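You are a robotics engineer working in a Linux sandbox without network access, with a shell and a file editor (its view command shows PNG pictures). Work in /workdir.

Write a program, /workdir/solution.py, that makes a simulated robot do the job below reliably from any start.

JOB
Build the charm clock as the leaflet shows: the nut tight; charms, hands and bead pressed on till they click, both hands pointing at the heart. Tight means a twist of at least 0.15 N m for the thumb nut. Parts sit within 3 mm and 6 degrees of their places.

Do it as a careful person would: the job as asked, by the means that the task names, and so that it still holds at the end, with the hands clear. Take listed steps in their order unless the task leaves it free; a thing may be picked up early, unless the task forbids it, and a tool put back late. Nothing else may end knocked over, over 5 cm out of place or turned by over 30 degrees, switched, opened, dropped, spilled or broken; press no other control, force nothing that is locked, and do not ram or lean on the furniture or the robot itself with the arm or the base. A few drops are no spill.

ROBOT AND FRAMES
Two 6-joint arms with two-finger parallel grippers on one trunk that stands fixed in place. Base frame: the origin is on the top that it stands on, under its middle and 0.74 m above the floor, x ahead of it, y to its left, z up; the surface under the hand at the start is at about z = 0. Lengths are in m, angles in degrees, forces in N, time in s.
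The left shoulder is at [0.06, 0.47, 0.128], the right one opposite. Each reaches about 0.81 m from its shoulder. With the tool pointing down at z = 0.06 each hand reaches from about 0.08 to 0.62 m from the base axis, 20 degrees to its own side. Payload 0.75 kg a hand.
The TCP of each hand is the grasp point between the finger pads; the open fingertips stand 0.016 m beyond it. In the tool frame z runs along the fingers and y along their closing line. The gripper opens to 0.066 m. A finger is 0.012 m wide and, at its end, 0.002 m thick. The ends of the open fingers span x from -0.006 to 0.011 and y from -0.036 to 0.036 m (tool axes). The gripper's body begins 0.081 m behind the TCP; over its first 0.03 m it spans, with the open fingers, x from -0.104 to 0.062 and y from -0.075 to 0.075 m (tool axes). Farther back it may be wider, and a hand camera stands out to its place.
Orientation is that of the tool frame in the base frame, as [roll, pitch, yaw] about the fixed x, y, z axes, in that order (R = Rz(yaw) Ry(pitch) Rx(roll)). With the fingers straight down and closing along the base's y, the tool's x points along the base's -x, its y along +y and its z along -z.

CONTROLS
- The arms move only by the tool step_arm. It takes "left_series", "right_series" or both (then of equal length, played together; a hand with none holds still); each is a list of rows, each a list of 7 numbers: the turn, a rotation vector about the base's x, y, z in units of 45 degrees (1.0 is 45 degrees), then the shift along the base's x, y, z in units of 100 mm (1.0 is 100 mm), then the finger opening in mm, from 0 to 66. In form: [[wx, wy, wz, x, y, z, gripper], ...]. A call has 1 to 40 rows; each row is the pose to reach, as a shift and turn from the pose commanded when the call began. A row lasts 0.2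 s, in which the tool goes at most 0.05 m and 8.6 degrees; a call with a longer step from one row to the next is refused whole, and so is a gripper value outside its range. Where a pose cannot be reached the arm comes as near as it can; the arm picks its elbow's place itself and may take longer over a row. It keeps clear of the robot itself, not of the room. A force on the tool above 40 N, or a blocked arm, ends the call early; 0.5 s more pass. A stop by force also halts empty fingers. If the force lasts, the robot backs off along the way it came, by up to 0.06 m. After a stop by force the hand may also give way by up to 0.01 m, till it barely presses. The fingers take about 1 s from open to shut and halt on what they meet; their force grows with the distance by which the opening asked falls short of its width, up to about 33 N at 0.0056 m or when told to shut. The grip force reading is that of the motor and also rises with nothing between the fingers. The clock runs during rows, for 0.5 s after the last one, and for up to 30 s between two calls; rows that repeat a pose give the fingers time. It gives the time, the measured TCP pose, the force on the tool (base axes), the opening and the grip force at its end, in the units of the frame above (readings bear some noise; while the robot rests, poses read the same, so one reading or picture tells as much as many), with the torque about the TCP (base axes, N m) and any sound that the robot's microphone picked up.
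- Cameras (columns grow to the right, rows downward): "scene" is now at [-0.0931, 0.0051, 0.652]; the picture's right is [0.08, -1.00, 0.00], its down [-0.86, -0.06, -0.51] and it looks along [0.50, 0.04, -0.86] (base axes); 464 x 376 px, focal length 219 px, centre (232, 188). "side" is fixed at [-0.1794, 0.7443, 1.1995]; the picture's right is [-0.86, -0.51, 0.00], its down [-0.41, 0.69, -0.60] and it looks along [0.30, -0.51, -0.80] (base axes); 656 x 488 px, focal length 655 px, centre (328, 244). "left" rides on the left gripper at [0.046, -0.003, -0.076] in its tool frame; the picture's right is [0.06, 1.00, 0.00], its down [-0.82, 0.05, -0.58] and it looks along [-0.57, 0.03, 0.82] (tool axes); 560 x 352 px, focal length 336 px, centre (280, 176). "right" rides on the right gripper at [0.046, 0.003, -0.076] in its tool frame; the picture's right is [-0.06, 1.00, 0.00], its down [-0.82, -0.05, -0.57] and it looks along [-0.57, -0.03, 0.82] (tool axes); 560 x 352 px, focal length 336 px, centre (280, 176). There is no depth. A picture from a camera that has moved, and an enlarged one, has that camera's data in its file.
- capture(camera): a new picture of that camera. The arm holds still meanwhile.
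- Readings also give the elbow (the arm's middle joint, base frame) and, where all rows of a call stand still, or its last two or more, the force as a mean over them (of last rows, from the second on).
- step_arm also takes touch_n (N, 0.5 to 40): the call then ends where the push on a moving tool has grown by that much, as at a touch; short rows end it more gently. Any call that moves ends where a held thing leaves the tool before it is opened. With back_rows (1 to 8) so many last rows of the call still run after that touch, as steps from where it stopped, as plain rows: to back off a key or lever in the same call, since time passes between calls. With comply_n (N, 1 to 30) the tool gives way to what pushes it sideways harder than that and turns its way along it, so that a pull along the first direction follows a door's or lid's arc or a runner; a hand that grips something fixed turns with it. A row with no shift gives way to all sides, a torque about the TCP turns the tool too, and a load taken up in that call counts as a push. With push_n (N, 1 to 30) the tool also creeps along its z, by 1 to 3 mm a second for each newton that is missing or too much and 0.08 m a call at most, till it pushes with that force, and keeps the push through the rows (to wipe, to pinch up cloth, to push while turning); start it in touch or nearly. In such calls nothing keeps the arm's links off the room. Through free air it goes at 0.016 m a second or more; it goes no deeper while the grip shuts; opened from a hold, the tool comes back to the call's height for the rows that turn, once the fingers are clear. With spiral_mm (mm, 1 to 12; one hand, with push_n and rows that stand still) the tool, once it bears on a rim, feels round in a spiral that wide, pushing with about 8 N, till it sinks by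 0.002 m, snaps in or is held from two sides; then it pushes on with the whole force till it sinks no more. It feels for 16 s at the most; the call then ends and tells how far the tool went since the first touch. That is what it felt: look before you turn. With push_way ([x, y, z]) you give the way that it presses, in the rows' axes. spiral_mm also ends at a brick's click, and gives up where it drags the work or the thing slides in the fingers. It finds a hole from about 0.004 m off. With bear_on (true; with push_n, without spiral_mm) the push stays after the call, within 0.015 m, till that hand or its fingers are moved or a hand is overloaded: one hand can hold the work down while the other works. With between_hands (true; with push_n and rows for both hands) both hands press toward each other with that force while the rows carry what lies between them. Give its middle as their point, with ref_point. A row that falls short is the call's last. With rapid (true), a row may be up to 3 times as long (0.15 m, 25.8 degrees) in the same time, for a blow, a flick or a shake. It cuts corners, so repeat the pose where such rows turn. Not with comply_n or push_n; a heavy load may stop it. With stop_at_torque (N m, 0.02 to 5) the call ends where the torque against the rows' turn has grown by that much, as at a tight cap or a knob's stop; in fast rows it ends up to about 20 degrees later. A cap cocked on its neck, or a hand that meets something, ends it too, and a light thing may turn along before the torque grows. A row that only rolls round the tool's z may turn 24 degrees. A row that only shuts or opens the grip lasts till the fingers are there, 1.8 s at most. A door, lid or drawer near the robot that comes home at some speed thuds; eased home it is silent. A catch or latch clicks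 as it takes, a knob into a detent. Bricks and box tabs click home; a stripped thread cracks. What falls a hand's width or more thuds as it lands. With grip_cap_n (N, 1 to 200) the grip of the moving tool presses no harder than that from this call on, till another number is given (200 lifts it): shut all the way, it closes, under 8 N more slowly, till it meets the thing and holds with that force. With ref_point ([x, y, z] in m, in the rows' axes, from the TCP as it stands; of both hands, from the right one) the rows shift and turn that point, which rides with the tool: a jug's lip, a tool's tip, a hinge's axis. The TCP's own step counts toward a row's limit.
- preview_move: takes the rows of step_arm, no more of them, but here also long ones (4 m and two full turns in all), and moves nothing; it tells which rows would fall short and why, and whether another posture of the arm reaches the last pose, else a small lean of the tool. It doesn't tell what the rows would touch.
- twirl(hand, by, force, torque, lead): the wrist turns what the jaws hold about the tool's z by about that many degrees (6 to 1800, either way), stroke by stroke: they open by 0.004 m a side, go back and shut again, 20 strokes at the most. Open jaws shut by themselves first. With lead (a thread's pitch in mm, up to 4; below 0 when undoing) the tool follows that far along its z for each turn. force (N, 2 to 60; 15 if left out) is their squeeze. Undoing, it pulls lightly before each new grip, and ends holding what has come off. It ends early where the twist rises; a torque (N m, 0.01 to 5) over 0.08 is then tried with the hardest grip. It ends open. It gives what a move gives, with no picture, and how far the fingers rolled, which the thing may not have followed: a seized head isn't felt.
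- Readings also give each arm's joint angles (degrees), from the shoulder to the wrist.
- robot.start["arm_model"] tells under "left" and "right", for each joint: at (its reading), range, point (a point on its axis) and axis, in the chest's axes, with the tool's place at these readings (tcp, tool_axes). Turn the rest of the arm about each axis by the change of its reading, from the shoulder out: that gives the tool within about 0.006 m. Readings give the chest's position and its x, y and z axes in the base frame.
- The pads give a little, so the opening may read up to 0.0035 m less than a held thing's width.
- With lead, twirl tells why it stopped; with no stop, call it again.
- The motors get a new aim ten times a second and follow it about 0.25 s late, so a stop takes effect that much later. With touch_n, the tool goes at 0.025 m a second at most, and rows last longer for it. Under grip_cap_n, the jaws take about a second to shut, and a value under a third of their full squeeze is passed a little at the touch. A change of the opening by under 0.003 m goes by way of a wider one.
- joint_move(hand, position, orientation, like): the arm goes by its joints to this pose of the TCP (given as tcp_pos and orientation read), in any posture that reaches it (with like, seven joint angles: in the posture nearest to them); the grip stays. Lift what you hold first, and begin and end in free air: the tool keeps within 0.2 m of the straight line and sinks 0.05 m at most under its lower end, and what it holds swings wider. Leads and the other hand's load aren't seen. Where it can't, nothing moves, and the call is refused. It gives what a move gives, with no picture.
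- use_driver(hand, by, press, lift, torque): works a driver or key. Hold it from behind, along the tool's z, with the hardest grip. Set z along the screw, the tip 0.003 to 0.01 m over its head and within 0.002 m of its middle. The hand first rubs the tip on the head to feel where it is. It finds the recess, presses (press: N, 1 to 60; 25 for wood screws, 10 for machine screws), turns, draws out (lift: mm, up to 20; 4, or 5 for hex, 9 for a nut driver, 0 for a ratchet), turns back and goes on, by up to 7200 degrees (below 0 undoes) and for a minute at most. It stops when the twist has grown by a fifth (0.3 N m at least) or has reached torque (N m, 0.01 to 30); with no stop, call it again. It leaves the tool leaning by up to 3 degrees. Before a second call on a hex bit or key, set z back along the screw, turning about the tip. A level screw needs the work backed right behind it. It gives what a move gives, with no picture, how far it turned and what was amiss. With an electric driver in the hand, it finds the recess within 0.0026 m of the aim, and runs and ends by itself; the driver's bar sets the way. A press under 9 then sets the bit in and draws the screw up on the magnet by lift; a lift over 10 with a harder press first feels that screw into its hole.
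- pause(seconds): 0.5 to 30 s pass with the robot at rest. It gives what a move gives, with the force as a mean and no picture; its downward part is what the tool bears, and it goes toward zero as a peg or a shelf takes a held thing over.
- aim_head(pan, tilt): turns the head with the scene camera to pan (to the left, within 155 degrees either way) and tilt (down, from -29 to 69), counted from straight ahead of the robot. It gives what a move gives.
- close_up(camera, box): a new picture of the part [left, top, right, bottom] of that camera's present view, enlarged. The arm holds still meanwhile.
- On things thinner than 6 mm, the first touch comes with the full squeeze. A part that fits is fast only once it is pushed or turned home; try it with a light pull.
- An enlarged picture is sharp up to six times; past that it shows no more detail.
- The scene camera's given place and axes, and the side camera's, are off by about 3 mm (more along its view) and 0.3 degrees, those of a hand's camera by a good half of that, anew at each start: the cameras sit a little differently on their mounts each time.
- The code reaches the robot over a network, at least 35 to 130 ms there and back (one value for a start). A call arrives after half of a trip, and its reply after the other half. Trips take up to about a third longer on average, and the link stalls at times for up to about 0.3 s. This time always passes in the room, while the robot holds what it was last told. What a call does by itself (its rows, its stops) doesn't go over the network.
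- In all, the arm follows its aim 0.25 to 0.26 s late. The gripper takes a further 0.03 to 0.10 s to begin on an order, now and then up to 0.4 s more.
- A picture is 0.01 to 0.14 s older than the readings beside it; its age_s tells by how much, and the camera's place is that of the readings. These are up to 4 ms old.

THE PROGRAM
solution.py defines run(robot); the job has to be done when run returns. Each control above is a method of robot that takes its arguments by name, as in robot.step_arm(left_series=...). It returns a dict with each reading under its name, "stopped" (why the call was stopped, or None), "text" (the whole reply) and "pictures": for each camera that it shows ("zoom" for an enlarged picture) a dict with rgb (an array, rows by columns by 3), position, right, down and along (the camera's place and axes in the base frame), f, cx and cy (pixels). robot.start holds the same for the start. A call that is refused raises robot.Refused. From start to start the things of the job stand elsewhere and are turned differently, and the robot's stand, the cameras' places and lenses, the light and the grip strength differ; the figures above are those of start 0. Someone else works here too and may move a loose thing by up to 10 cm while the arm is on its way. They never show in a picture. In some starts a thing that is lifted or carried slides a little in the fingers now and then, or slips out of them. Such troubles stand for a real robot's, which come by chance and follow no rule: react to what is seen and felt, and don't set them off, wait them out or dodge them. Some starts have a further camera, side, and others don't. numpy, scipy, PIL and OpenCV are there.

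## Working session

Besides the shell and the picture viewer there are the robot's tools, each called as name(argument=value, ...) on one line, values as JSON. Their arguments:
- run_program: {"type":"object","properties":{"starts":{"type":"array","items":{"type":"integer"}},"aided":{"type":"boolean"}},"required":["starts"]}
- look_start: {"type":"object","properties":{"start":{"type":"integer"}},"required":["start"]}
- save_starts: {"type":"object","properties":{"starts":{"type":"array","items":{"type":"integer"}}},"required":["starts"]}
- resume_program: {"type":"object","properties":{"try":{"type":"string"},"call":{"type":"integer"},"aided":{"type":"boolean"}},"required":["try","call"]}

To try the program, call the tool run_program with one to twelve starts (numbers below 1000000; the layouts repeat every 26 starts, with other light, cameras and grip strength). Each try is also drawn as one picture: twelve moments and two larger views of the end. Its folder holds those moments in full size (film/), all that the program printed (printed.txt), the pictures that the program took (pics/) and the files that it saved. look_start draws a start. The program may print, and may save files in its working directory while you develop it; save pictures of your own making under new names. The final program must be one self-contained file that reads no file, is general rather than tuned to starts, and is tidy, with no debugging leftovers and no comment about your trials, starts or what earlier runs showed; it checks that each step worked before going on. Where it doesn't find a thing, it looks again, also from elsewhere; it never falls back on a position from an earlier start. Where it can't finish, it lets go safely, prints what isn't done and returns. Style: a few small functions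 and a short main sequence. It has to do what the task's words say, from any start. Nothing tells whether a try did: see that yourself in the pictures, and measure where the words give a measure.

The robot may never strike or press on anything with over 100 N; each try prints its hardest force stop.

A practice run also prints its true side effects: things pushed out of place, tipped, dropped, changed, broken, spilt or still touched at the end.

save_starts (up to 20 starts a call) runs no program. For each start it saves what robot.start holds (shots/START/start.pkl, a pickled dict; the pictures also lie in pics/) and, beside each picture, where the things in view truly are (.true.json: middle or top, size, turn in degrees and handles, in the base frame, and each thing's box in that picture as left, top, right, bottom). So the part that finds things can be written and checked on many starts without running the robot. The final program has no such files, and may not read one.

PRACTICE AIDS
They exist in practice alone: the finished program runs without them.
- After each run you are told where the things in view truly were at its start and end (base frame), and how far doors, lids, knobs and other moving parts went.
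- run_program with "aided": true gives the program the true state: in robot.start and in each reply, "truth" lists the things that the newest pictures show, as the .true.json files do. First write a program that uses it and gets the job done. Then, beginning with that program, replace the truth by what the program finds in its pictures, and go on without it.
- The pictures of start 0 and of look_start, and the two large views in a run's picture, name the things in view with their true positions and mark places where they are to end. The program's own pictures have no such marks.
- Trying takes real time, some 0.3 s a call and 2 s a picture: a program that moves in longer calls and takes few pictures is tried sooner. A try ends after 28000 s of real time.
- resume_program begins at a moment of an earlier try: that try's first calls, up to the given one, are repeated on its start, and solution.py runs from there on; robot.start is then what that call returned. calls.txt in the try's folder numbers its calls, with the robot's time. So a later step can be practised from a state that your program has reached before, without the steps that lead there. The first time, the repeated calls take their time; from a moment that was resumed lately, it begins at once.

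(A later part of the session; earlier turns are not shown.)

```bash
cd /workdir; cat src/e_robot.py src/f_planning.py
```

```text
# ---------------------------------------------------------------- the robot

UP = np.array([0.0, 0.0, 1.0])


def pointing(heading, tilt=0.0):
    """The tool's axes with the fingers down, leaning out by tilt along heading."""
    return turn([0, 0, heading]) @ turn([0, -tilt, 0]) @ np.diag([-1.0, 1, -1])


def heading_of(T):
    return bearing(T[:2, 1]) - 90


class Link:
    """The robot, its newest readings, and how many parts have been heard to click on and not to pop off."""

    def __init__(self, robot):
        self.robot, self.clicks = robot, 0
        self.note(robot.start)

    def note(self, reply):
        self.now = reply
        self.tcp = {side: pose(Rotation.from_euler("xyz", reply[side + "_orientation"], degrees=True).as_matrix(),
                               reply[side + "_tcp_pos"]) for side in ("left", "right")}

    def call(self, control, **arguments):
        try:
            reply = getattr(self.robot, control)(**arguments)
        except self.robot.Refused as refusal:
            raise Trouble(f"{control} was refused: {refusal}") from None
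        if "left_tcp_pos" in reply:
            self.note(reply)
        heard = str(reply.get("heard"))
        self.clicks += heard.count("snap") + heard.count("click") - heard.count("pop")
        return reply

    def picture(self, camera):
        return self.call("capture", camera=camera)["pictures"][camera]

    def close_up(self, camera, whole, point, times):
        """An enlarged picture around that point of the whole view."""
        size = np.round(whole.size / times)
        corner = np.round(np.clip(whole.project(point) - size / 2, 0, whole.size - size))
        return self.call("close_up", camera=camera, box=np.r_[corner, corner + size].astype(int).tolist())["pictures"]["zoom"]


class Head:
    def __init__(self, link):
        self.link, self.pan = link, None

    def aim(self, pan=0):
        if pan != self.pan:
            self.link.call("aim_head", pan=pan, tilt=55)
        self.pan, self.whole = pan, View(self.link.picture("scene"))
        return self.whole

    def look(self, point, width, blockers=()):
        """A close view, about width across, of that point."""
        times = np.clip(self.whole.size[0] / (width * self.whole.scale(point)), 1, 6)
        return View(self.link.close_up("scene", self.whole, point, times), blockers=blockers)


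class Arm:
    """An arm. Its poses are the readings, corrected by what its camera has shown.

    load is the plan for the part in its fingers, and held that part's pose in the tool frame.
    """

    def __init__(self, link, side):
        self.link, self.side = link, side
        self.shoulder = np.array([0.06, 0.47 if side == "left" else -0.47, 0.128])
        self.home = pose(pointing(0), (0.33, self.shoulder[1], 0.28))
        self.lean, self.opening = np.zeros(3), 0.066
        self.mount, self.mount_error = None, np.zeros(3)
        self.load, self.held, self.mishaps = None, None, []

    def distance(self, T):
        return norm(T[:2, 3] - self.shoulder[:2])

    def azimuth(self, T):
        return bearing(T[:3, 3] - 0.2 * T[:3, 2] - self.shoulder)

    def roll(self, T):
        return wrap(heading_of(T) - self.azimuth(T))

    def leaned(self, T, sign=1):
        """The joints' errors mostly turn the tool within the plane of the arm."""
        return nudged(T, degrees=sign * turn([0, 0, self.azimuth(T)]) @ self.lean)

    @property
    def tool(self):
        return self.leaned(self.link.tcp[self.side])

    @property
    def width(self):
        return self.link.now[self.side + "_width"]

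    @property
    def push(self):
        return self.link.now[self.side + "_wrist_force"][2]

    @property
    def twist(self):
        return self.link.now[self.side + "_wrist_torque"][2]

    def way(self, start, goal, step, degrees):
        """Poses from start to goal, on which the wrist stays within its range."""
        spin = self.roll(goal) - self.roll(start) + wrap(self.azimuth(goal) - self.azimuth(start))
        shift, rest = gap(nudged(goal, degrees=-spin * UP), start)
        count = int(max(norm(shift) / step, (abs(spin) + norm(rest)) / degrees)) + 1
        return [nudged(nudged(start, shift * s, rest * s), degrees=spin * s * UP) for s in np.arange(1, count + 1) / count]

    def rows(self, start, path):
        """The path as steps from start. A turn goes on counting beyond 180 degrees."""
        rows, before = [], np.zeros(3)
        for T in path:
            shift, turned = gap(self.leaned(T, -1), self.leaned(start, -1))
            before = min((turned, turned * (1 - 360 / max(norm(turned), 1e-9))), key=lambda v: norm(v - before))
            rows.append([*(before / 45), *(shift * 10), self.opening / MM])
        return {self.side + "_series": rows}

    def move(self, *goals, opening=None, step=0.04, degrees=8, **options):
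        """Goes straight from goal to goal. Tells whether it got there without a stop or a click."""
        self.opening = self.opening if opening is None else min(opening, 0.066)
        start, clicks, path = self.tool, self.link.clicks, []
        for here, goal in zip((start, *goals), goals):
            path += path[-1:] + self.way(here, goal, step, degrees)
        while path:
            count = next((k for k, T in enumerate(path) if k == 40 or norm(gap(T, start)[1]) > 170), len(path))
            if self.link.call("step_arm", **self.rows(start, path[:count]), **options)["stopped"]:
                return False
            start, path = path[count - 1], path[count:]
        return self.link.clicks == clicks

    def rise(self, height):
        self.move(nudged(self.tool, height * UP), step=0.015)

    def unload(self):
        """Takes the push off whatever the hand bears on."""
        for _ in range(5):
            if self.push > 4:
                self.rise((1 + 0.7 * self.push) * MM)

    def settle(self, goal, within=1.0 * MM, above=1.5 * MM, below=2.5 * MM, slant=2.0, tries=3):
        """Goes to goal from above. The joints stick, so it corrects by the readings, and turns no more than it must."""
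        for _ in range(3):
            if gap(goal, self.tool)[0][2] > below:
                self.rise(gap(goal, self.tool)[0][2] + 12 * MM)
        for attempt in range(tries):
            shift, turned = gap(goal, self.tool)
            if attempt and norm(shift[:2]) < within and -shift[2] < above:
                return
            drop = max(-shift[2] if shift[2] > -5 * MM else -0.9 * shift[2] - above / 2, 0)
            turned *= drop > 10 * MM or norm(turned) > slant
            if not self.move(nudged(self.tool, np.r_[shift[:2], -drop], turned), step=0.015) or self.push > 5:
                return

    def twirl(self, degrees, step=20, **options):
        """Rolls the wrist alone, clockwise from above. Tells whether it got there without a stop."""
        count = int(abs(degrees) / step) + 1
        turns = np.outer(np.arange(1, count + 1) * degrees / count / 45, self.link.tcp[self.side][:3, 2])
        rows = [[*turned, 0, 0, 0, self.opening / MM] for turned in turns]
        return not self.link.call("step_arm", **{self.side + "_series": rows}, **options)["stopped"]

    def grip(self, opening):
        self.move(self.tool, opening=opening)

    def let_go(self):
        """Eases the push without pulling at the part, opens a little and rises."""
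        if self.push > 6:
            self.rise(0.4 * self.push * MM)
        self.grip(max(self.width, 0.01) + 7 * MM)
        self.load = None
        self.rise(0.04)

    def holding_at(self, T, height=0.0):
        """The tool's pose that takes the held part to T, or that far above it."""
        return nudged(T @ inv(self.held), height * UP)

    def can_reach(self, *goals):
        """Asks the robot whether it gets through these poses without meeting itself."""
        path = [T for here, goal in zip((self.tool, *goals), goals) for T in self.way(here, goal, 0.3, 80)]
        return "short" not in self.link.call("preview_move", **self.rows(self.tool, path))["text"]

    def look(self, point=None, times=1):
        """What the hand camera sees; enlarged around a point, if one is given."""
        picture = self.link.close_up(self.side, self.seen, point, times) if times > 1 else self.link.picture(self.side)
        view = View(picture)
        if self.mount is None:
            self.mount = inv(self.link.tcp[self.side]) @ view.pose
        self.link.tcp[self.side] = view.pose @ inv(self.mount)
        view.pose = self.tool @ nudged(self.mount, self.mount_error)
        view.blockers = [(solid, self.tool) for solid in knuckles(self.width) + fingers(self.width)]
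        if times == 1:
            self.seen = view
        return view

    def find_fingers(self):
        """Learns from the outline of the fingers where the camera really sits."""
        view, model = self.look(), fingers(self.width)
        view.blockers = view.blockers[:2]
        T = slide(view, model, self.tool, 0.005)[0]
        T, share = fit([view], model, T, 0.003, [0.004, 0.004, 0.004, 0.05, 0.05, 0.05], self.tool)
        if share > 0.5:
            self.mount_error = self.mount_error - (inv(self.tool) @ T)[:3, 3]


# ---------------------------------------------------------------- choosing a grip

# For each kind: the headings at which the fingers hold it well, and the outline (mm) that they close on.
ANY, ACROSS_TIPS = range(0, 360, 15), range(18, 360, 36)
ALONG_BLADE = (0, 20, -20, 40, -40, 180, 160, -160, 140, -140)
GRIPS = {"dial": (ANY, disc(18)), "nut": (ANY, disc(11.5)), "bead": (ANY, disc(8)),
         "heart": ((0, 43, 90, 137, 180, 223, 270, 317), HEART), "star": (ACROSS_TIPS, STAR),
         "blue flower": (ACROSS_TIPS, FLOWER), "pink flower": (ACROSS_TIPS, FLOWER),
         "hour hand": (ALONG_BLADE, disc(8)), "minute hand": (ALONG_BLADE, disc(8))}
TILTS = (0, 10, 20, 28, -12, -24)
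OVERHANG = {"dial": 0.11, "hour hand": 0.05, "minute hand": 0.07}
HOPELESS, DETOUR = 100.0, 5.0


def sides(kind, heading):
    """Where the fingers meet the part, along their closing line."""
    reach = GRIPS[kind][1] @ polar(MM, heading + 90)
    return reach.min(), reach.max()


def grip_on(kind, heading, tilt):
    """The tool's pose in the part's frame: the pads across its axis, the fingertips 3 mm above its foot."""
    R = pointing(heading, tilt)
    height = (6 if kind == "dial" else 0) + 3 + 5 * abs(R[2, 0]) - 3 * R[2, 2]
    return pose(R, (height * UP - R @ [2 if kind == "nut" else 3, 0, 12.6]) * MM + R[:, 1] * np.mean(sides(kind, heading)))


def gripper_points(opening):
    """Points on the fingers, the camera and the underside of the gripper's body, in the tool frame."""
    wedges = np.array([finger.rings for finger in fingers(opening)])
    wedges = np.concatenate([wedges, (wedges + np.roll(wedges, 1, 2)) / 2], 2)
    share = np.linspace(0, 1, 13)[:, None, None, None] ** 1.5
    grids = [np.meshgrid(np.linspace(-0.104, 0.062, 12), np.linspace(-0.075, 0.075, 11), -0.081),
             np.meshgrid([0.05, 0.064], np.linspace(-0.025, 0.025, 6), -0.064)]
    return np.vstack([(wedges[:, 0] * share + wedges[:, 1] * (1 - share)).reshape(-1, 3),
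                      *(np.stack(grid, -1).reshape(-1, 3) for grid in grids)])


def posts(kind, T):
    """Upright cylinders (x, y, radius, top) that enclose a part."""
    _, radius, height, _ = LOOKS[kind]
    found = [[*T[:2, 3], (15 if radius in range(11, 15) and kind != "nut" else radius) * MM, T[2, 3] + height * MM]]
    if "hand" in kind:
        found += [[*carry(T, [x, 0, 0])[:2], 6 * MM, T[2, 3] + 2.5 * MM]
                  for x in np.arange(0.014, MODELS[kind][0].rings[..., 0].max(), 0.008)]
    return found


def room(points, obstacles, leaflet):
    """The least distance from the points to the posts and to the leaflet."""
    beside = norm(points[:, None, :2] - obstacles[:, :2], axis=-1) - obstacles[:, 2]
    least = np.maximum(beside, points[:, None, 2] - obstacles[:, 3]).min()
    if leaflet is not None:
        x, y, z = carry(inv(leaflet), points).T
        least = min(least, np.maximum((z * LEAN - x) * 0.87, np.abs(y) - 0.215).min() - 0.008)
    return least


def strain(arm, T):
    """How near a pose takes the arm to the ends of its reach and of its wrist's range."""
    wrist = arm.leaned(T, -1)[:3, 2] * -0.2 + T[:3, 3] - arm.shoulder
    span = norm(wrist + 0.025 * UP)
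    if span > 0.604 or norm(wrist[:2]) < 0.06:
        return HOPELESS + 100 * span
    along = wrist / norm(wrist)
    across = UP - along * along[2]
    forearm = wrist / 2 - across / norm(across) * np.sqrt(0.305 ** 2 - wrist @ wrist / 4)
    bend = np.degrees(np.arccos(forearm @ T[:3, 2] / norm(forearm)))
    hinge = np.cross(forearm, T[:3, 2])
    roll = max(abs(bearing([hinge @ T[:3, 1], hinge @ T[:3, 0]])), abs(arm.roll(T)))
    if bend > 120 or roll > 166:
        return HOPELESS
    return sum(max(0, excess) ** 2 for excess in ((span - 0.55) / 0.018, (roll - 130) / 25, (bend - 105) / 10))


def awkwardness(arm, T, points, obstacles, leaflet):
    cost = strain(arm, T)
    if cost >= HOPELESS:
        return cost
    spare = room(carry(T, points), obstacles, leaflet)
    cost += 3 * sum(norm(shift[:2]) < 0.03 and norm(turned) < 15 for shift, turned in (gap(T, M) for M in arm.mishaps))
    return cost + (max(0, 9 * MM - spare) / (3 * MM)) ** 2 + (spare < 0) * 20 + (spare < -4 * MM) * HOPELESS


@dataclass
class Plan:
    cost: float
    arm: Arm
    kind: str
    part: np.ndarray
    goal: np.ndarray
    grip: np.ndarray
    spin: float

    @property
    def width(self):
        return np.ptp(sides(self.kind, heading_of(self.grip)))


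def plans(arm, kind, part, goal, obstacles, leaflet):
    """The ways of taking the part to its goal with that arm; spin is a turn of the part that doesn't show."""
    headings, width = GRIPS[kind][0], np.ptp(sides(kind, GRIPS[kind][0][0]))
    spins = np.arange(0, 360, LOOKS[kind][3] or 15)
    wide, narrow = gripper_points(width + 14 * MM), gripper_points(width + 5 * MM)
    at_part, at_goal = (np.array([p for p in obstacles if norm(p[:2] - T[:2, 3]) > 6 * MM or p[3] < T[2, 3] + MM] + [[9, 9, 0, 0]])
                        for T in (part, goal))
    for tilt in TILTS:
        putting = functools.cache(lambda h: awkwardness(arm, goal @ grip_on(kind, h, tilt), narrow, at_goal, leaflet))
        for heading in headings:
            grip = grip_on(kind, heading, tilt)
            taking = awkwardness(arm, part @ grip, wide, at_part, leaflet)
            if taking < HOPELESS:
                for spin in spins:
                    turning = abs(arm.roll(goal @ level(0, 0, 0, spin) @ grip) - arm.roll(part @ grip)) / 300
                    cost = taking + putting((heading + spin) % 360) + turning + (tilt / (14 if tilt > 0 else 10)) ** 2
                    yield Plan(cost, arm, kind, part, goal, grip, spin)
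```

```bash
cd /workdir; cat src/g_bench.py
```

```text
# ---------------------------------------------------------------- what is known about the table

@dataclass(eq=False)
class Step:
    name: str
    kind: str
    place: np.ndarray


# The leaflet's steps in their order: each part and its place on the clock.
CHARMS = [("heart", 12), ("star", 3), ("star", 6), ("star", 9),
          *(("blue flower", hour) for hour in (1, 4, 7, 10)), *(("pink flower", hour) for hour in (2, 5, 8, 11))]
STEPS = [*(Step(kind, kind, level(0, 0, z * MM)) for kind, z in (("dial", 24), ("nut", 40))),
         *(Step(f"{kind} at {hour}", kind, hour_place(hour, 30 * MM)) for kind, hour in CHARMS),
         *(Step(kind, kind, level(0, 0, z * MM)) for kind, z in (("hour hand", 49), ("minute hand", 58), ("bead", 67)))]
TILES = [(0.47, 0.45), (0.47, 0.0), (0.47, -0.45), (0.14, 0.34), (0.14, 0.0), (0.14, -0.34)]


class Bench:
    """The robot's arms and head, the clock with the steps done so far, and the loose parts."""

    def __init__(self, robot):
        self.link = Link(robot)
        self.head, self.arms = Head(self.link), [Arm(self.link, side) for side in ("right", "left")]
        self.clock, self.leaflet, self.table = None, None, None
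        self.done, self.nut_started, self.strokes, self.loose, self.trued = [], False, 0, {}, set()

    @property
    def left_to_do(self):
        return [step for step in STEPS if step not in self.done]

    def clock_model(self):
        return [SHELL, NOTCH_PIN, *SPINDLE, *(solid.at(step.place) for step in self.done for solid in MODELS[step.kind])]

    def obstacles(self):
        found = [[*self.clock[:2, 3], radius * MM, top * MM] for radius, top in ((100, 26), (18, 40), (8, 76))]
        found += [[*(self.clock @ hour_place(hour, 0))[:2, 3], 3 * MM, 33 * MM] for hour in range(12)]
        things = [(step.kind, self.clock @ step.place) for step in self.done[1:]]
        things += [(kind, T) for kind, poses in self.loose.items() for T in poses]
        return np.array(found + [post for kind, T in things for post in posts(kind, T)])

    def nearest_arm(self, T):
        return min(self.arms, key=lambda arm: arm.distance(T))

    def travel(self, arm, goal, opening=None):
        """Up, across and down to goal, clear of the clock, the leaflet and the robot's trunk. A load goes low and slowly."""
        start, ends = arm.tool, []
        overhang = OVERHANG.get(arm.load and arm.load.kind, 0)
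        line = np.linspace(start[:2, 3], goal[:2, 3], 30)
        passing = 0 if self.clock is None else norm(line - self.clock[:2, 3], axis=1).min() - overhang
        height = 0.2 * overhang + (0.11 if passing < 0.055 else 0.078 if passing < 0.14 or not arm.load else 0.06)
        for T in (start, goal):
            x = max(T[0, 3], 0.15)
            if self.leaflet is not None:
                x = min(x, T[0, 3] - carry(inv(self.leaflet), T[:3, 3])[0] - 0.06 - overhang)
            over = nudged(T, max(height - T[2, 3], 0) * UP)
            ends.append([over] + [nudged(over, (x - T[0, 3], 0, 0))] * bool(abs(x - T[0, 3]) > 0.01))
        path = [T for T in ends[0] + ends[1][::-1] if min(norm(gap(T, end)[0]) for end in (start, goal)) > 2 * MM]
        if not arm.move(*path, goal, opening=opening, step=0.025 if arm.load else 0.04):
            raise Trouble(f"the {arm.load.kind} slipped out" if arm.load and arm.width < 8 * MM else "the arm was stopped")

    def park(self, *arms):
        for arm in arms or self.arms:
            if norm(gap(arm.home, arm.tool)[0]) > 0.04:
                self.travel(arm, arm.home)

    def hover(self, arm, point, height):
        """Takes the hand camera over that point, or as near as the arm reaches."""
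        toward = point[:2] - arm.shoulder[:2]
        point = arm.shoulder[:2] + toward * min(1 - 0.05 / norm(toward), 0.54 / norm(toward))
        self.travel(arm, pose(pointing(bearing(toward), 10), (*point, height)), opening=0.066)
        return arm.look()

    def use(self, arm):
        """Clears the way for that arm; before its first work it learns its lean from the clock."""
        self.park(*(other for other in self.arms if other is not arm))
        if arm.side not in self.trued and self.done:
            self.see_clock(arm, self.hover(arm, self.clock[:3, 3], 0.16), 0.03)
            self.trued.add(arm.side)

    def see_clock(self, arm, view, reach):
        """Fits the clock in a hand camera's view. Since it stands level, any slant is the arm's lean."""
        T, share = match_clock(view, self.clock_model(), self.clock, reach)
        if share < 0.7:
            T, share = match_clock(view, self.clock_model(), self.clock, 0.03)
        if share < 0.6 or tilt_of(T) > 10 or abs(T[2, 3]) > 0.025:
            raise Trouble("the clock is not where it was")
        before = arm.tool
        arm.lean = arm.lean + turn([0, 0, -arm.azimuth(before)]) @ righting(T)
        self.clock = arm.tool @ inv(before) @ T

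    def follow_clock(self, view):
        """Small corrections from close by, where the fingers hide most of the pegs."""
        T, share = fit([view], self.clock_model(), self.clock, 0.002, [0.002, 0.002, 0.001, 0.1, 0.1, 0.2])
        if share > 0.6:
            self.clock = level(*T[:3, 3], yaw_of(T))

    def find_big(self, kind, z=0.0):
        """The case or the dial, by the head camera."""
        fitted = [solid.at(inv(STEPS[0].place) @ step.place) for step in self.done[2:] for solid in MODELS[step.kind]]
        for pan in (0, 30, -30):
            whole = self.head.aim(pan)
            whole.blockers = [(LEAFLET, self.leaflet)] * (self.leaflet is not None)
            for T in round_patches(whole, kind, z, 3):
                view = self.head.look(T[:3, 3], 0.31)
                T, share = find_dial(view, T, fitted) if kind == "dial" else find_case(view, T)
                if share > 0.7:
                    return T
        raise Trouble(f"the {kind} was not found")

    def find_clock(self):
        self.park()
        if self.leaflet is None:
            self.leaflet = find_leaflet(self.head.aim())
        T = self.find_big("dial", 0.024) if self.done else self.find_big("case")
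        self.clock, self.loose = level(*T[:2, 3], 0, yaw_of(T)), {}

    def table_views(self):
        """Ever more pictures in which a loose part may show, each with the height at which it would lie."""
        clock = [(solid, self.clock) for solid in self.clock_model()] + [(LEAFLET, self.leaflet)] * (self.leaflet is not None)
        on_clock = [pair for pair in clock if pair[0].middle[2] > 0.031]
        for pan in (0, 35, -35):
            whole = self.head.aim(pan)
            self.table = self.table if pan else whole
            points = [turn([0, 0, pan]) @ (x, y, 0) for x, y in TILES]
            yield [(self.head.look(point, 0.37 + 0.38 * x, clock), 0.0) for point, (x, _) in zip(points, TILES)]
            if not pan:
                yield [(self.head.look(self.clock[:3, 3], 0.26, on_clock), 0.03)]
        for arm in self.arms:
            for x, y in ((0.25, 0.3), (0.45, 0.3), (0.45, 0.05), (0.22, 0.05)):
                view = self.hover(arm, np.array([x, y * np.sign(arm.shoulder[1])]), 0.2)
                view.blockers += clock
                yield [(view, 0.0)]
            self.park(arm)

    def survey(self, needed):
        """Looks for all the loose parts, and goes on looking until there is one of the needed kind."""
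        self.park()
        wanted = collections.Counter(step.kind for step in self.left_to_do if step.kind != "nut" or not self.nut_started)
        wanted -= collections.Counter(arm.load.kind for arm in self.arms if arm.load)
        self.loose = {kind: [] for kind in wanted}
        for views in self.table_views():
            missing = [kind for kind in wanted if len(self.loose[kind]) < wanted[kind]]
            found = [(score, kind, T, z) for kind in missing for view, z in views for T, score in spot(view, kind, z)]
            for score, kind, T, z in sorted(found, key=lambda f: -f[0]):
                taken = any(norm(T[:2, 3] - other[:2, 3]) < 0.014 for poses in self.loose.values() for other in poses)
                if taken or len(self.loose[kind]) == wanted[kind]:
                    continue
                if len(views) > 1 and (score < 0.66 or "hand" in kind):
                    T, score = identify(self.head.look(T[:3, 3], 0.2), kind, T)
                if score > 0.6:
                    self.loose[kind].append(level(*T[:2, 3], z, yaw_of(T)))
            if needed is None or self.loose[needed]:
                return
        raise Trouble(f"no loose {needed} was found")

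    def free_spot(self, kind, arms, near):
        """A bare place on the table where these arms work with ease."""
        radius, obstacles = max(0.04, OVERHANG.get(kind, 0) + 0.005), self.obstacles()
        patch = np.vstack([np.c_[disc(r, 60), np.zeros(60)] for r in np.arange(0, radius, 0.004)])

        def cost(T):
            colours = sample(self.table.rgb, self.table.project(carry(T, patch))[None])[0]
            usual = np.median(colours, 0)
            clutter = norm(colours - usual, axis=1).max() / norm(usual)
            crowded = room(carry(T, patch), obstacles, self.leaflet) < 0.01 or norm(T[:2, 3] - self.clock[:2, 3]) < 0.165
            reach = sum(max(0, abs(arm.distance(T) - 0.4) - 0.1) ** 2 for arm in arms) / 0.06 ** 2
            return (clutter / 0.15) ** 2 + HOPELESS * crowded + reach + 3 * norm(T[:2, 3] - near[:2, 3])

        return min((level(x, y) for x in np.arange(0.15, 0.46, 0.025) for y in np.arange(-0.4, 0.41, 0.025)), key=cost)
```

```bash
cd /workdir; cat src/h_steps.py
```

```text
# ---------------------------------------------------------------- taking and putting

def sight(view, kind, T, reach):
    """The pose of a part that lies still near T."""
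    if kind == "dial":
        T, _ = max((slide(view, MODELS[kind], nudged(T, degrees=a * UP), reach) for a in (-6, -3, 0, 3, 6)), key=lambda f: f[1])
        T, share = fit([view], MODELS[kind], T, 0.005, [0.02, 0.02, 0.02, 5, 5, 5])
    else:
        guess = view.on_level(view.project(slide(view, MODELS[kind], T, reach)[0][:3, 3]), T[2, 3])
        slack = [0.01, 0.01, 0.003, 1, 1, 10 if LOOKS[kind][3] else 0.01]
        T, share = fit([view], MODELS[kind], pose(T[:3, :3], guess), 0.003, slack)
        share *= resemblance(view, kind, T, strict=False) > 0.5
    if share < 0.55:
        raise Trouble(f"the {kind} is not where it was")
    return T


def pick_up(bench, plan):
    arm, kind, T = plan.arm, plan.kind, plan.part
    bench.use(arm)
    hover = nudged(T @ plan.grip, 0.036 * UP + 0.006 * (T @ plan.grip)[:3, 0] * [1, 1, 0])
    bench.travel(arm, hover, opening=plan.width + 14 * MM)
    T = sight(arm.look(), kind, T, 0.022)
    arm.settle(nudged(T @ plan.grip, 0.015 * UP), within=2 * MM, above=5 * MM, below=8 * MM, tries=2)
    spare = 0.0
    for attempt in range(6):
        T = sight(arm.look(), kind, T, 0.005)
        shift, turned = gap(nudged(T @ plan.grip, spare * UP), arm.tool)
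        front, side, _ = np.abs(shift * [1, 1, 0] @ arm.tool[:3, :3])
        if front < (1.5 + attempt / 4) * MM and side < 2 * MM and -shift[2] < 1.5 * MM and norm(turned) < 4 and arm.push < 8:
            break
        if arm.push > 4.5:
            arm.rise(0.018)
            spare = min(spare + MM, 2 * MM)
        arm.settle(nudged(T @ plan.grip, spare * UP))
    else:
        raise Trouble(f"the fingers did not get around the {kind}")
    held = inv(arm.tool) @ T
    arm.grip(0)
    if not -5 * MM < arm.width - plan.width < 2 * MM:
        raise Trouble(f"the {kind} is not between the fingers")
    arm.load, arm.held = plan, nudged(held, (0, inv(plan.grip)[1, 3] - held[1, 3], 0))
    bench.loose[kind] = [T for T in bench.loose[kind] if T is not plan.part]


def see_held(arm, view):
    """Finds where the part now sits between the fingers."""
    kind, before = arm.load.kind, arm.tool @ arm.held
    if arm.width < 8 * MM:
        raise Trouble(f"the {kind} slipped out")
    model, spin = MODELS[kind], bool(LOOKS[kind][3])
    T, share = fit([view], model, before, 0.0015, [0.002, 0.002, 0.002, 0.7, 0.7, 0.01 + 3 * spin])
    if share < 0.7:
        pads = arm.tool @ level(3 * MM, 0, 12.6 * MM)
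        starts = [slide(view, model, pads @ pose(turn([0, pivot, 0])) @ inv(pads) @ before @ level(0, 0, 0, yaw), 0.006)
                  for pivot in range(-80, 81, 20) for yaw in (0, -18, 18, 36, -36)[:1 + 4 * spin]]
        T, share = max((fit([view], model, T, 0.002, [0.003, 0.003, 0.003, 8, 8, 0.01 + 8 * spin])
                        for T, _ in sorted(starts, key=lambda f: -f[1])[:5] + [(before, 0)]),
                       key=lambda f: f[1] - norm(gap(f[0], before)[1]) / 400)
    if share > 0.5:
        arm.held = inv(arm.tool) @ T
    if share <= 0.5 or norm(gap(T, before)[1]) > 15:
        raise Trouble(f"the {kind} has turned between the fingers")
    view.blockers += [(solid, T) for solid in model]
    view.mask = None


def lower(arm, T, force):
    """Lowers the held part toward T until it clicks or bears with that force."""
    for _ in range(25):
        shift, turned = gap(arm.holding_at(T), arm.tool)
        step = np.r_[shift[:2] * 0.6 * (arm.push < 6), -3.5 * MM]
        if not arm.move(nudged(arm.tool, step)) or arm.push > force or shift[2] > 4 * MM:
            return


def line_up(bench, arm, place):
    """Takes the held part to just above the tip of its peg or of the spindle."""
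    tip = 6 * MM if norm(place[:2, 3]) > 0.01 else 74 * MM - place[2, 3]
    bench.travel(arm, arm.holding_at(bench.clock @ place, max(tip + 0.03, 0.05)))
    view, clicks = arm.look(), bench.link.clicks
    see_held(arm, view)
    bench.see_clock(arm, view, 0.012)
    for attempt in range(4):
        arm.settle(arm.holding_at(bench.clock @ place, tip + 5 * MM), above=3 * MM, below=4 * MM)
        if bench.link.clicks != clicks:
            return
        view = arm.look()
        see_held(arm, view)
        bench.follow_clock(view)
        shift, turned = gap(bench.clock @ place, arm.tool @ arm.held)
        if -shift[2] < tip + 11 * MM and norm(shift[:2]) < 1.8 * MM and norm(turned) < 3:
            return


def set_down(bench, arm, T):
    kind = arm.load.kind
    bench.travel(arm, arm.holding_at(T, 0.02))
    lower(arm, T, 5)
    bench.loose.setdefault(kind, []).append(level(*(arm.tool @ arm.held)[:2, 3], T[2, 3], yaw_of(T)))
    arm.let_go()


def approach(arm, T):
    """The way down to a pose and up again, with some room toward the robot's own body."""
    body = min((arm.shoulder, np.zeros(3)), key=lambda point: norm(point[:2] - T[:2, 3]))
    inward = (body - T[:3, 3]) * [1, 1, 0]
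    over = nudged(T, 0.055 * UP)
    return over, nudged(T, 0.01 * (inward / norm(inward) - 0.5 * UP)), over


def all_plans(bench, kind, parts, goal):
    obstacles = bench.obstacles()
    return sorted((plan for part in parts for arm in bench.arms for plan in plans(arm, kind, part, goal, obstacles, bench.leaflet)
                   if plan.cost < HOPELESS), key=lambda plan: plan.cost)


def first_feasible(bench, candidates):
    refused = set()
    for plan in candidates:
        arm, ends = plan.arm, (plan.part @ plan.grip, plan.goal @ level(0, 0, 0, plan.spin) @ plan.grip)
        keys = [(arm.side, *T.round(4).flat) for T in ends]
        if refused.isdisjoint(keys):
            bench.park(*(other for other in bench.arms if other is not arm))
            refused.update(key for key, T in zip(keys, ends) if not arm.can_reach(*approach(arm, T)))
            if refused.isdisjoint(keys):
                return plan


def relay_plan(bench, kind, goal):
    """The first leg of a way by a free spot, where the part is gripped anew. Its cost is that of both legs."""
    part = min(bench.loose[kind], key=lambda T: norm(T[:2, 3] - goal[:2, 3]))
    spot, candidates = bench.free_spot(kind, [bench.nearest_arm(T) for T in (part, goal)], goal), []
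    for yaw in range(0, LOOKS[kind][3] or 1, 45):
        stop = spot @ level(0, 0, 0, yaw)
        for onward in all_plans(bench, kind, [stop], goal)[:1]:
            candidates += [replace(plan, cost=plan.cost + onward.cost + DETOUR) for plan in all_plans(bench, kind, [part], stop)]
    return first_feasible(bench, sorted(candidates, key=lambda plan: plan.cost))


def fetch(bench, kind, goal):
    """Picks up a part of that kind, with a grip that also suits its goal. Gives the arm."""
    if not bench.loose.get(kind):
        bench.survey(kind)
    plan = first_feasible(bench, all_plans(bench, kind, bench.loose[kind], goal))
    if kind != "dial" and (plan is None or plan.cost > 2 * DETOUR):
        relay = relay_plan(bench, kind, goal)
        if relay and (plan is None or relay.cost < plan.cost):
            pick_up(bench, relay)
            set_down(bench, relay.arm, relay.goal @ level(0, 0, 0, relay.spin))
            plan = first_feasible(bench, all_plans(bench, kind, bench.loose[kind], goal))
    if plan is None:
        raise Trouble(f"the {kind} is out of reach")
    pick_up(bench, plan)
    return plan.arm


# ---------------------------------------------------------------- the steps

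def watch_dial(bench, arm):
    """Finds where the dial sits between the fingers, by the head camera."""
    body = prism("", box(-104, 66, -78, 78), [(-200, 1), (-60, 1)], spacing=50)
    T = arm.tool @ arm.held
    view = bench.head.look(T[:3, 3], 0.3, [(solid, arm.tool) for solid in (body, *fingers(arm.width))])
    arm.held = inv(arm.tool) @ sight(view, "dial", T, 0.015)


def pin_shows(bench, dial):
    """Whether the case's pin stands in the dial's notch."""
    pin, *beside = (carry(dial, np.c_[polar(np.arange(93, 98) * MM, a), np.full(5, 7 * MM)]) for a in (0, 6, -6))
    view = bench.head.look(pin[2], 0.1)
    return min(contrast(view, "brass", pin, side).mean() for side in beside) > 0.2


def seat_dial(bench, step):
    bench.loose = {"dial": [bench.find_big("dial", 0.004)]}
    origin, seat = bench.loose["dial"][0], bench.clock @ step.place
    arm = fetch(bench, "dial", seat)
    bench.travel(arm, arm.holding_at(seat, 0.075))
    for height, within in ((0.057, 3 * MM), (0.056, 1.0 * MM), (0.014, 1.5 * MM)):
        for attempt in range(4):
            watch_dial(bench, arm)
            shift, turned = gap(seat, arm.tool @ arm.held)
            if norm(shift[:2]) < within and norm(turned) < 0.8 and -shift[2] < height + 4 * MM:
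                break
            arm.settle(arm.holding_at(seat, height), within=0.7 * MM, above=2 * MM, slant=0.5)
    lower(arm, seat, 10)
    arm.unload()
    nearest = bench.nearest_arm(seat)
    if nearest.distance(seat) > 0.56:
        toward = (nearest.shoulder - seat[:3, 3]) * [1, 1, 0] / nearest.distance(seat)
        arm.move(nudged(arm.tool, toward * min(nearest.distance(seat) - 0.55, 0.04)), step=0.008)
    arm.let_go()
    bench.park()
    dial = bench.find_big("dial", 0.024)
    bench.clock = level(*dial[:2, 3], 0, yaw_of(dial))
    if not pin_shows(bench, dial):
        bench.loose = {"dial": [dial]}
        set_down(bench, fetch(bench, "dial", origin), origin)
        raise Trouble("the notch missed the pin")


def start_nut(bench, step):
    arm = fetch(bench, step.kind, bench.clock @ step.place)
    place = step.place @ level(0, 0, 0, arm.load.spin)
    line_up(bench, arm, place)
    lower(arm, bench.clock @ place, 7)
    if gap(bench.clock @ place, arm.tool @ arm.held)[0][2] < -14 * MM:
        raise Trouble("the nut did not go down the spindle")
    arm.let_go()
    bench.nut_started = True


def round_nut(bench, arm):
    """Sets the open fingers round the nut, on its axis and clear of the dial's boss, with the wrist wound back."""
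    lowest, highest = 42.5 * MM, max(53 - 1.2 * bench.strokes, 47) * MM
    arm.twirl(arm.roll(arm.tool) - 162)
    for attempt in range(8):
        bench.see_clock(arm, arm.look(), 0.01)
        goal = pose(pointing(arm.azimuth(arm.tool) + 162), carry(bench.clock, (highest + 15.6 * MM) * UP)) @ level(-MM, 0)
        shift, turned = gap(goal, arm.tool)
        if norm(shift[:2]) < (2 + attempt / 5) * MM and 0 < shift[2] < highest - lowest and norm(turned[:2]) < 1.5:
            return
        arm.settle(nudged(goal, -2 * MM * UP), within=1.5 * MM, above=2 * MM, below=highest - lowest - 2 * MM, slant=1.0)
    raise Trouble("the fingers did not get round the nut")


def bear_down(arm):
    """Presses the clock to the table, so that it does not turn along. Tells how far the command sank."""
    for depth in (6, 9, 12, 15):
        arm.move(nudged(arm.tool, -(6 if depth == 6 else 3) * MM * UP))
        if arm.push > 9:
            break
    return depth * MM


def stroke(arm):
    """Turns the gripped nut as far as the wrist goes or the nut lets it, and opens. Tells the twist that it took."""
    depth, twist = bear_down(arm), 0.0
    if not arm.twirl(324, stop_at_torque=0.1):
        depth = bear_down(arm)
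        for _ in range(5):
            if twist < 0.32 and arm.roll(arm.tool) > -166:
                arm.twirl(5)
                twist = max(twist, arm.twist)
    arm.move(nudged(arm.tool, 6 * MM * UP))
    arm.move(nudged(arm.tool, (depth - 3 * MM) * UP), opening=0.046)
    return twist


def fasten_nut(bench, step):
    """Runs the nut down its thread, stroke by stroke, until the twist is well over 0.15 N m."""
    if not bench.nut_started:
        start_nut(bench, step)
    arm = min(bench.arms, key=lambda arm: max(arm.distance(bench.clock), 0.53) + 0.001 * (arm.tool[2, 3] > 0.2))
    bench.use(arm)
    above = nudged(bench.clock @ pose(pointing(0)), 0.095 * UP)
    bench.travel(arm, pose(pointing(arm.azimuth(above) + arm.roll(arm.tool)), above[:3, 3]), opening=0.046)
    for _ in range(12):
        round_nut(bench, arm)
        arm.grip(0)
        bench.strokes += 1
        if not 0.018 < arm.width < 0.026:
            raise Trouble("the nut is not between the fingers")
        if stroke(arm) >= 0.24:
            return arm.rise(0.04)
    raise Trouble("the nut did not get tight")


def press_fit(bench, step):
    """Presses a charm, a hand or the bead on until it clicks."""
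    arm = fetch(bench, step.kind, bench.clock @ step.place)
    place = step.place @ level(0, 0, 0, arm.load.spin)
    for attempt in range(3):
        clicks = bench.link.clicks
        line_up(bench, arm, place)
        if bench.link.clicks == clicks:
            lower(arm, bench.clock @ place, 12 + 4 * attempt)
        if bench.link.clicks > clicks:
            return arm.let_go()
        arm.unload()
    raise Trouble(f"the {step.name} did not click")
```

```bash
cd /workdir; cat src/i_main.py src/d_finding.py
```

```text
# ---------------------------------------------------------------- the whole job

def likeness_in_place(bench):
    """How well each part that was pressed on shows in its place, by the head camera."""
    view, scores = bench.head.look(bench.clock[:3, 3] + 0.03 * UP, 0.24), {}
    for step in bench.done[2:]:
        view.blockers = [(solid, bench.clock @ other.place) for other in bench.done
                         if other.place[2, 3] > step.place[2, 3] for solid in MODELS[other.kind]]
        view.mask = None
        scores[step] = resemblance(view, step.kind, slide(view, MODELS[step.kind], bench.clock @ step.place, 0.002)[0])
    return scores


def take_stock(bench):
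    """Frees the hands, finds the clock anew and takes back the steps whose parts have popped off."""
    for arm in bench.arms:
        arm.unload()
        if not arm.opening and (arm.load is None or arm.width < 8 * MM):
            arm.let_go()
    bench.find_clock()
    if len(bench.done) == 1:
        nut = bench.clock @ level(0, 0, 44 * MM)
        view = bench.head.look(nut[:3, 3], 0.1)
        bench.nut_started = resemblance(view, "nut", slide(view, MODELS["nut"], nut, 0.004)[0], strict=False) > 0.5
    popped = len(bench.done[2:]) - bench.link.clicks
    if popped > 0:
        scores = likeness_in_place(bench)
        bench.done = [step for step in bench.done if step not in sorted(scores, key=scores.get)[:popped]]
    for arm in bench.arms:
        if arm.load and arm.load.kind == "dial":
            set_down(bench, arm, arm.load.part)
        elif arm.load:
            bench.survey(None)
            spot = bench.free_spot(arm.load.kind, [arm], arm.load.part)
            set_down(bench, arm, min((spot @ level(0, 0, 0, yaw) for yaw in range(0, 360, 30)),
                                     key=lambda T: strain(arm, arm.holding_at(T)) + abs(arm.roll(arm.holding_at(T))) / 300))
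    bench.park()


def build(bench):
    """Works through the leaflet; after a trouble it takes stock and tries again."""
    troubles, unsure = collections.Counter(), True
    while bench.left_to_do or unsure:
        step = (bench.left_to_do or STEPS[-1:])[0]
        try:
            if unsure:
                take_stock(bench)
                unsure = False
                continue
            {"dial": seat_dial, "nut": fasten_nut}.get(step.kind, press_fit)(bench, step)
            bench.done.append(step)
            unsure = step.kind in ("nut", "bead") or len(bench.done[2:]) > bench.link.clicks
        except Trouble as trouble:
            print(f"{step.name}: {trouble}")
            troubles[step] += 1
            if troubles[step] == 8:
                return
            for arm in bench.arms:
                arm.mishaps.append(arm.tool)
            unsure = True


def withdraw(bench):
    """Puts back what is still in the fingers and takes the hands clear."""
    for arm in bench.arms:
        with contextlib.suppress(Trouble):
            if arm.load:
                set_down(bench, arm, arm.load.part)
        with contextlib.suppress(Trouble):
            if not arm.opening:
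                arm.let_go()
            bench.park(arm)


def run(robot):
    bench = Bench(robot)
    with contextlib.suppress(Trouble):
        bench.park()
        for arm in bench.arms:
            arm.find_fingers()
    build(bench)
    withdraw(bench)
    left = [step.name for step in bench.left_to_do]
    print("Not done: " + ", ".join(left) if left else "The clock is built.")


# ---------------------------------------------------------------- finding the parts

# For each kind: its colour, radius and height (mm), and the turn after which it looks the same.
LOOKS = {
    "case": ("teal", 100, 24, 360), "dial": ("white", 100, 16, 360), "nut": ("brass", 12, 9, 0),
    "heart": ("red", 12, 12, 360), "star": ("yellow", 11, 12, 72),
    "blue flower": ("blue", 14, 12, 72), "pink flower": ("pink", 14, 12, 72),
    "hour hand": ("black", 8, 9, 360), "minute hand": ("orange", 8, 9, 360), "bead": ("green", 8, 12, 0),
}
HUES = {"red": (-10, 14), "orange": (12, 34), "brass": (30, 60), "yellow": (42, 75),
        "green": (80, 150), "blue": (200, 250), "pink": (-65, -9)}


def contrast(view, colour, inside, outside):
    """How clearly each inner point has more of the colour than its outer one; 0 where that isn't seen."""
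    inside, outside = view.project(inside), view.project(outside)
    image, flat = view.likeness(colour), (-1, inside.shape[-2], 2)
    fall = sample(image, inside.reshape(flat)) - sample(image, outside.reshape(flat))
    return np.tanh(np.maximum(fall.reshape(inside.shape[:-1]), -0.3)) * view.shows(inside) * view.shows(outside)


def round_patches(view, kind, z, most):
    """The places at height z where a patch of that kind's colour and size stands out."""
    colour, radius, height, _ = LOOKS[kind]
    pixels = np.stack(np.meshgrid(*(np.arange(0, n, 3) for n in view.size)), -1)
    middles = view.on_level(pixels, z + height * MM / 2)
    inner, outer = max(0.55 * radius, radius - 14), radius + 4 + 0.4 * min(height, radius)
    score = np.mean([contrast(view, colour, middles + way * inner, middles + way * outer)
                     for way in np.c_[disc(MM, 12), np.zeros(12)]], 0)
    score = cv2.GaussianBlur(score, (0, 0), 1) * (view.hidden()[::3, ::3] == 0)
    score *= np.all(np.abs(middles[..., :2] - [0.3, 0]) < [0.38, 0.7], -1)
    peaks = (score == cv2.dilate(score, np.ones((9, 9)))) & (score > 0.3)
    return [level(x, y, z) for x, y, _ in middles[peaks][np.argsort(-score[peaks])][:most]]


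def resemblance(view, kind, T, strict=True):
    """How well the model at T covers a patch of its own colour, from 0 to 1; if strict, also of its own hue."""
    colour, inside, around = LOOKS[kind][0], *np.zeros((2, *view.size[::-1]), np.uint8)
    for solid in MODELS[kind]:
        paint(inside, view, solid, T, 1)
        paint(around, view, solid, T, 1, grow=int(7 * MM * view.scale(T[:3, 3])) + 1)
    seen = (around > 0) & (view.hidden() == 0)
    values, rgb, inside = view.likeness(colour)[seen], view.rgb[seen], inside[seen] > 0
    if min(inside.sum(), (~inside).sum()) < 20:
        return 0.0
    high, low = np.percentile(values[inside], 65), np.median(values[~inside])
    patch = values > (high + low) / 2
    if high < low + 0.3 or not np.any(patch & inside):
        return 0.0
    hue, strength, _ = cv2.cvtColor(np.median(rgb[patch & inside], 0)[None, None], cv2.COLOR_RGB2HSV)[0, 0]
    first, last = HUES.get(colour, (0, 360))
    if strict and ((hue - first) % 360 > last - first or (strength < 0.15 if colour in HUES else strength > 0.35)):
        return 0.0
    return np.sum(patch & inside) / np.sum(patch | inside)


def identify(view, kind, T, reach=0.005):
    """Tries that kind's model at T, turned every way. Gives the best pose and its score."""
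    solids, period = MODELS[kind], LOOKS[kind][3]
    yaws = np.arange(0, max(period, 1), 18 if period == 72 else 30)
    if "hand" in kind:
        yaws, line = np.arange(0, 360, 2), np.linspace(0.014, 0.042, 8)[:, None] * [1, 0, 0] + [0, 0, 0.002]
        middle, *sides = (np.array([carry(nudged(T, degrees=(0, 0, a)), line + [0, y, 0]) for a in yaws])
                          for y in (0, 0.009, -0.009))
        yaws = [yaws[np.minimum(*(contrast(view, solids[0].colour, middle, s) for s in sides)).sum(1).argmax()]]
    T, _ = max((slide(view, solids, nudged(T, degrees=(0, 0, a)), reach) for a in yaws), key=lambda found: found[1])
    T, share = fit([view], solids, T, 0.002, [0.02, 0.02, 0.004, 1, 1, 20])
    score = np.sqrt(share) * resemblance(view, kind, T)
    if kind == "nut":
        top = carry(T, np.c_[disc(7.5 * MM, 12), np.full(12, 9 * MM)])
        score *= contrast(view, "black", 0.2 * top + 0.8 * top.mean(0), top).mean() > 0.15
    return T, score


def spot(view, kind, z=0.0):
    """The small parts of that kind that lie at height z in the picture, with their scores."""
    found = [identify(view, kind, T) for T in round_patches(view, kind, z, 7)
             if "hand" in kind or resemblance(view, kind, T)]
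    return [(T, score) for T, score in found if score > 0.4]


def find_case(view, T):
    """The case near T, turned by its square movement and its pin."""
    slack = [0.02, 0.02, 0.004, 0.2, 0.2, 5]
    T = fit([view], [SHELL], slide(view, [SHELL], T, 0.02)[0], 0.005, slack)[0]
    T, _ = max((slide(view, [MOVEMENT], nudged(T, degrees=(0, 0, a)), 0.002) for a in range(0, 90, 4)), key=lambda f: f[1])
    T = fit([view], [SHELL, MOVEMENT], T, 0.003, slack)[0]
    pin, *sides = (np.array([np.c_[np.full((4, 2), polar(95 * MM, quarter + a)), np.arange(25, 33, 2) * MM]
                             for quarter in (0, 90, 180, 270)]) for a in (0, 4, -4))
    evidence = sum(contrast(view, "brass", carry(T, pin), carry(T, side)).sum(1) for side in sides)
    return fit([view], MODELS["case"], T @ level(0, 0, 0, 90 * evidence.argmax()), 0.002, slack)


def find_dial(view, T, fitted=()):
    """The dial near T, turned by its pegs, its notch, its figures and the parts fitted to it."""
    plate, marks, slack = MODELS["dial"][:1], [*PEGS, *fitted], [0.02, 0.02, 0.01, 6, 6, 5]
    T = fit([view], plate, slide(view, plate, T, 0.02)[0], 0.012, slack)[0]
    T, _ = max((slide(view, marks, T @ level(0, 0, 0, a), 0.003) for a in range(0, 360 if fitted else 30, 3)), key=lambda f: f[1])
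    T, share = fit([view], [*MODELS["dial"], *fitted], T, 0.004, slack)

    def darkness(hour, x, y):
        points = np.stack(np.meshgrid(np.linspace(*x, 12), np.linspace(*y, 12), 6), -1)[:, :, 0] * MM
        return -sample(view.likeness("white"), view.project(carry(T @ level(0, 0, 0, -30 * hour), points))).mean()

    def evidence(h):
        return (darkness(h, (92, 97), (-3, 3)) - darkness(h, (84, 88), (-3, 3))
                + 3 * darkness(h, (38, 50), (-9, 9)) + sum(darkness(h + k, (38, 50), (-4, 4)) for k in (3, 6, 9)))

    return T @ level(0, 0, 0, 0 if fitted else -30 * max(range(12), key=evidence)), share


def match_clock(view, model, near, reach):
    """The clock within reach of where it was, tried at several turns about the part of it that is in view."""
    marks = [solid for solid in model if solid.middle[2] > 0.026]
    pivot = level(*view.on_level(view.centre, 0.03)[:2])
    starts = [slide(view, model, pivot @ level(0, 0, 0, a) @ inv(pivot) @ near, reach)[0] for a in (0, -5, 5)]
    starts += [slide(view, marks, starts[0] @ level(0, 0, 0, a), 0.004)[0] for a in (0, -5, 5, -10, 10)]
    found = []
    for T in starts:
        T = fit([view], model, T, 0.002 + reach / 6, [0.01, 0.01, 0.005, 100 * reach, 100 * reach, 3])[0]
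        T, share = fit([view], model, T, 0.002, [0.003, 0.003, 0.003, 1, 1, 1.5])
        found.append((T, min(share, 0.25 + fit([view], marks, T, 0.001, [1e-4] * 3 + [0.01] * 3)[1])))
        if found[-1][1] > 0.88:
            break
    return max(found, key=lambda f: f[1] - abs(wrap(yaw_of(f[0]) - yaw_of(near))) / 200)


def find_leaflet(view):
    """The middle of the leaflet's foot, with x toward its back; None if there is none."""
    y, z = np.linspace(-0.2, 0.2, 15), np.linspace(0.01, 0.1, 5)
    inside = np.vstack([np.c_[0 * y + 0.003, y, 0 * y + 0.005], *(np.c_[z * LEAN, 0 * z + s, z] for s in (0.204, -0.204))])
    outside = np.vstack([np.c_[0 * y - 0.008, y, 0 * y], *(np.c_[z * LEAN, 0 * z + s, z] for s in (0.222, -0.222))])
    places = np.stack(np.meshgrid(np.arange(0.3, 0.75, 0.005), np.arange(-0.35, 0.35, 0.01), 0), -1).reshape(-1, 1, 3)
    best = (0.3, None)
    for yaw in np.arange(-30, 31, 2):
        R = turn([0, 0, yaw]).T
        score = contrast(view, "white", places + inside @ R, places + outside @ R).mean(1)
        best = max(best, (score.max(), level(*places[score.argmax(), 0], yaw)), key=lambda found: found[0])
    return best[1]
```

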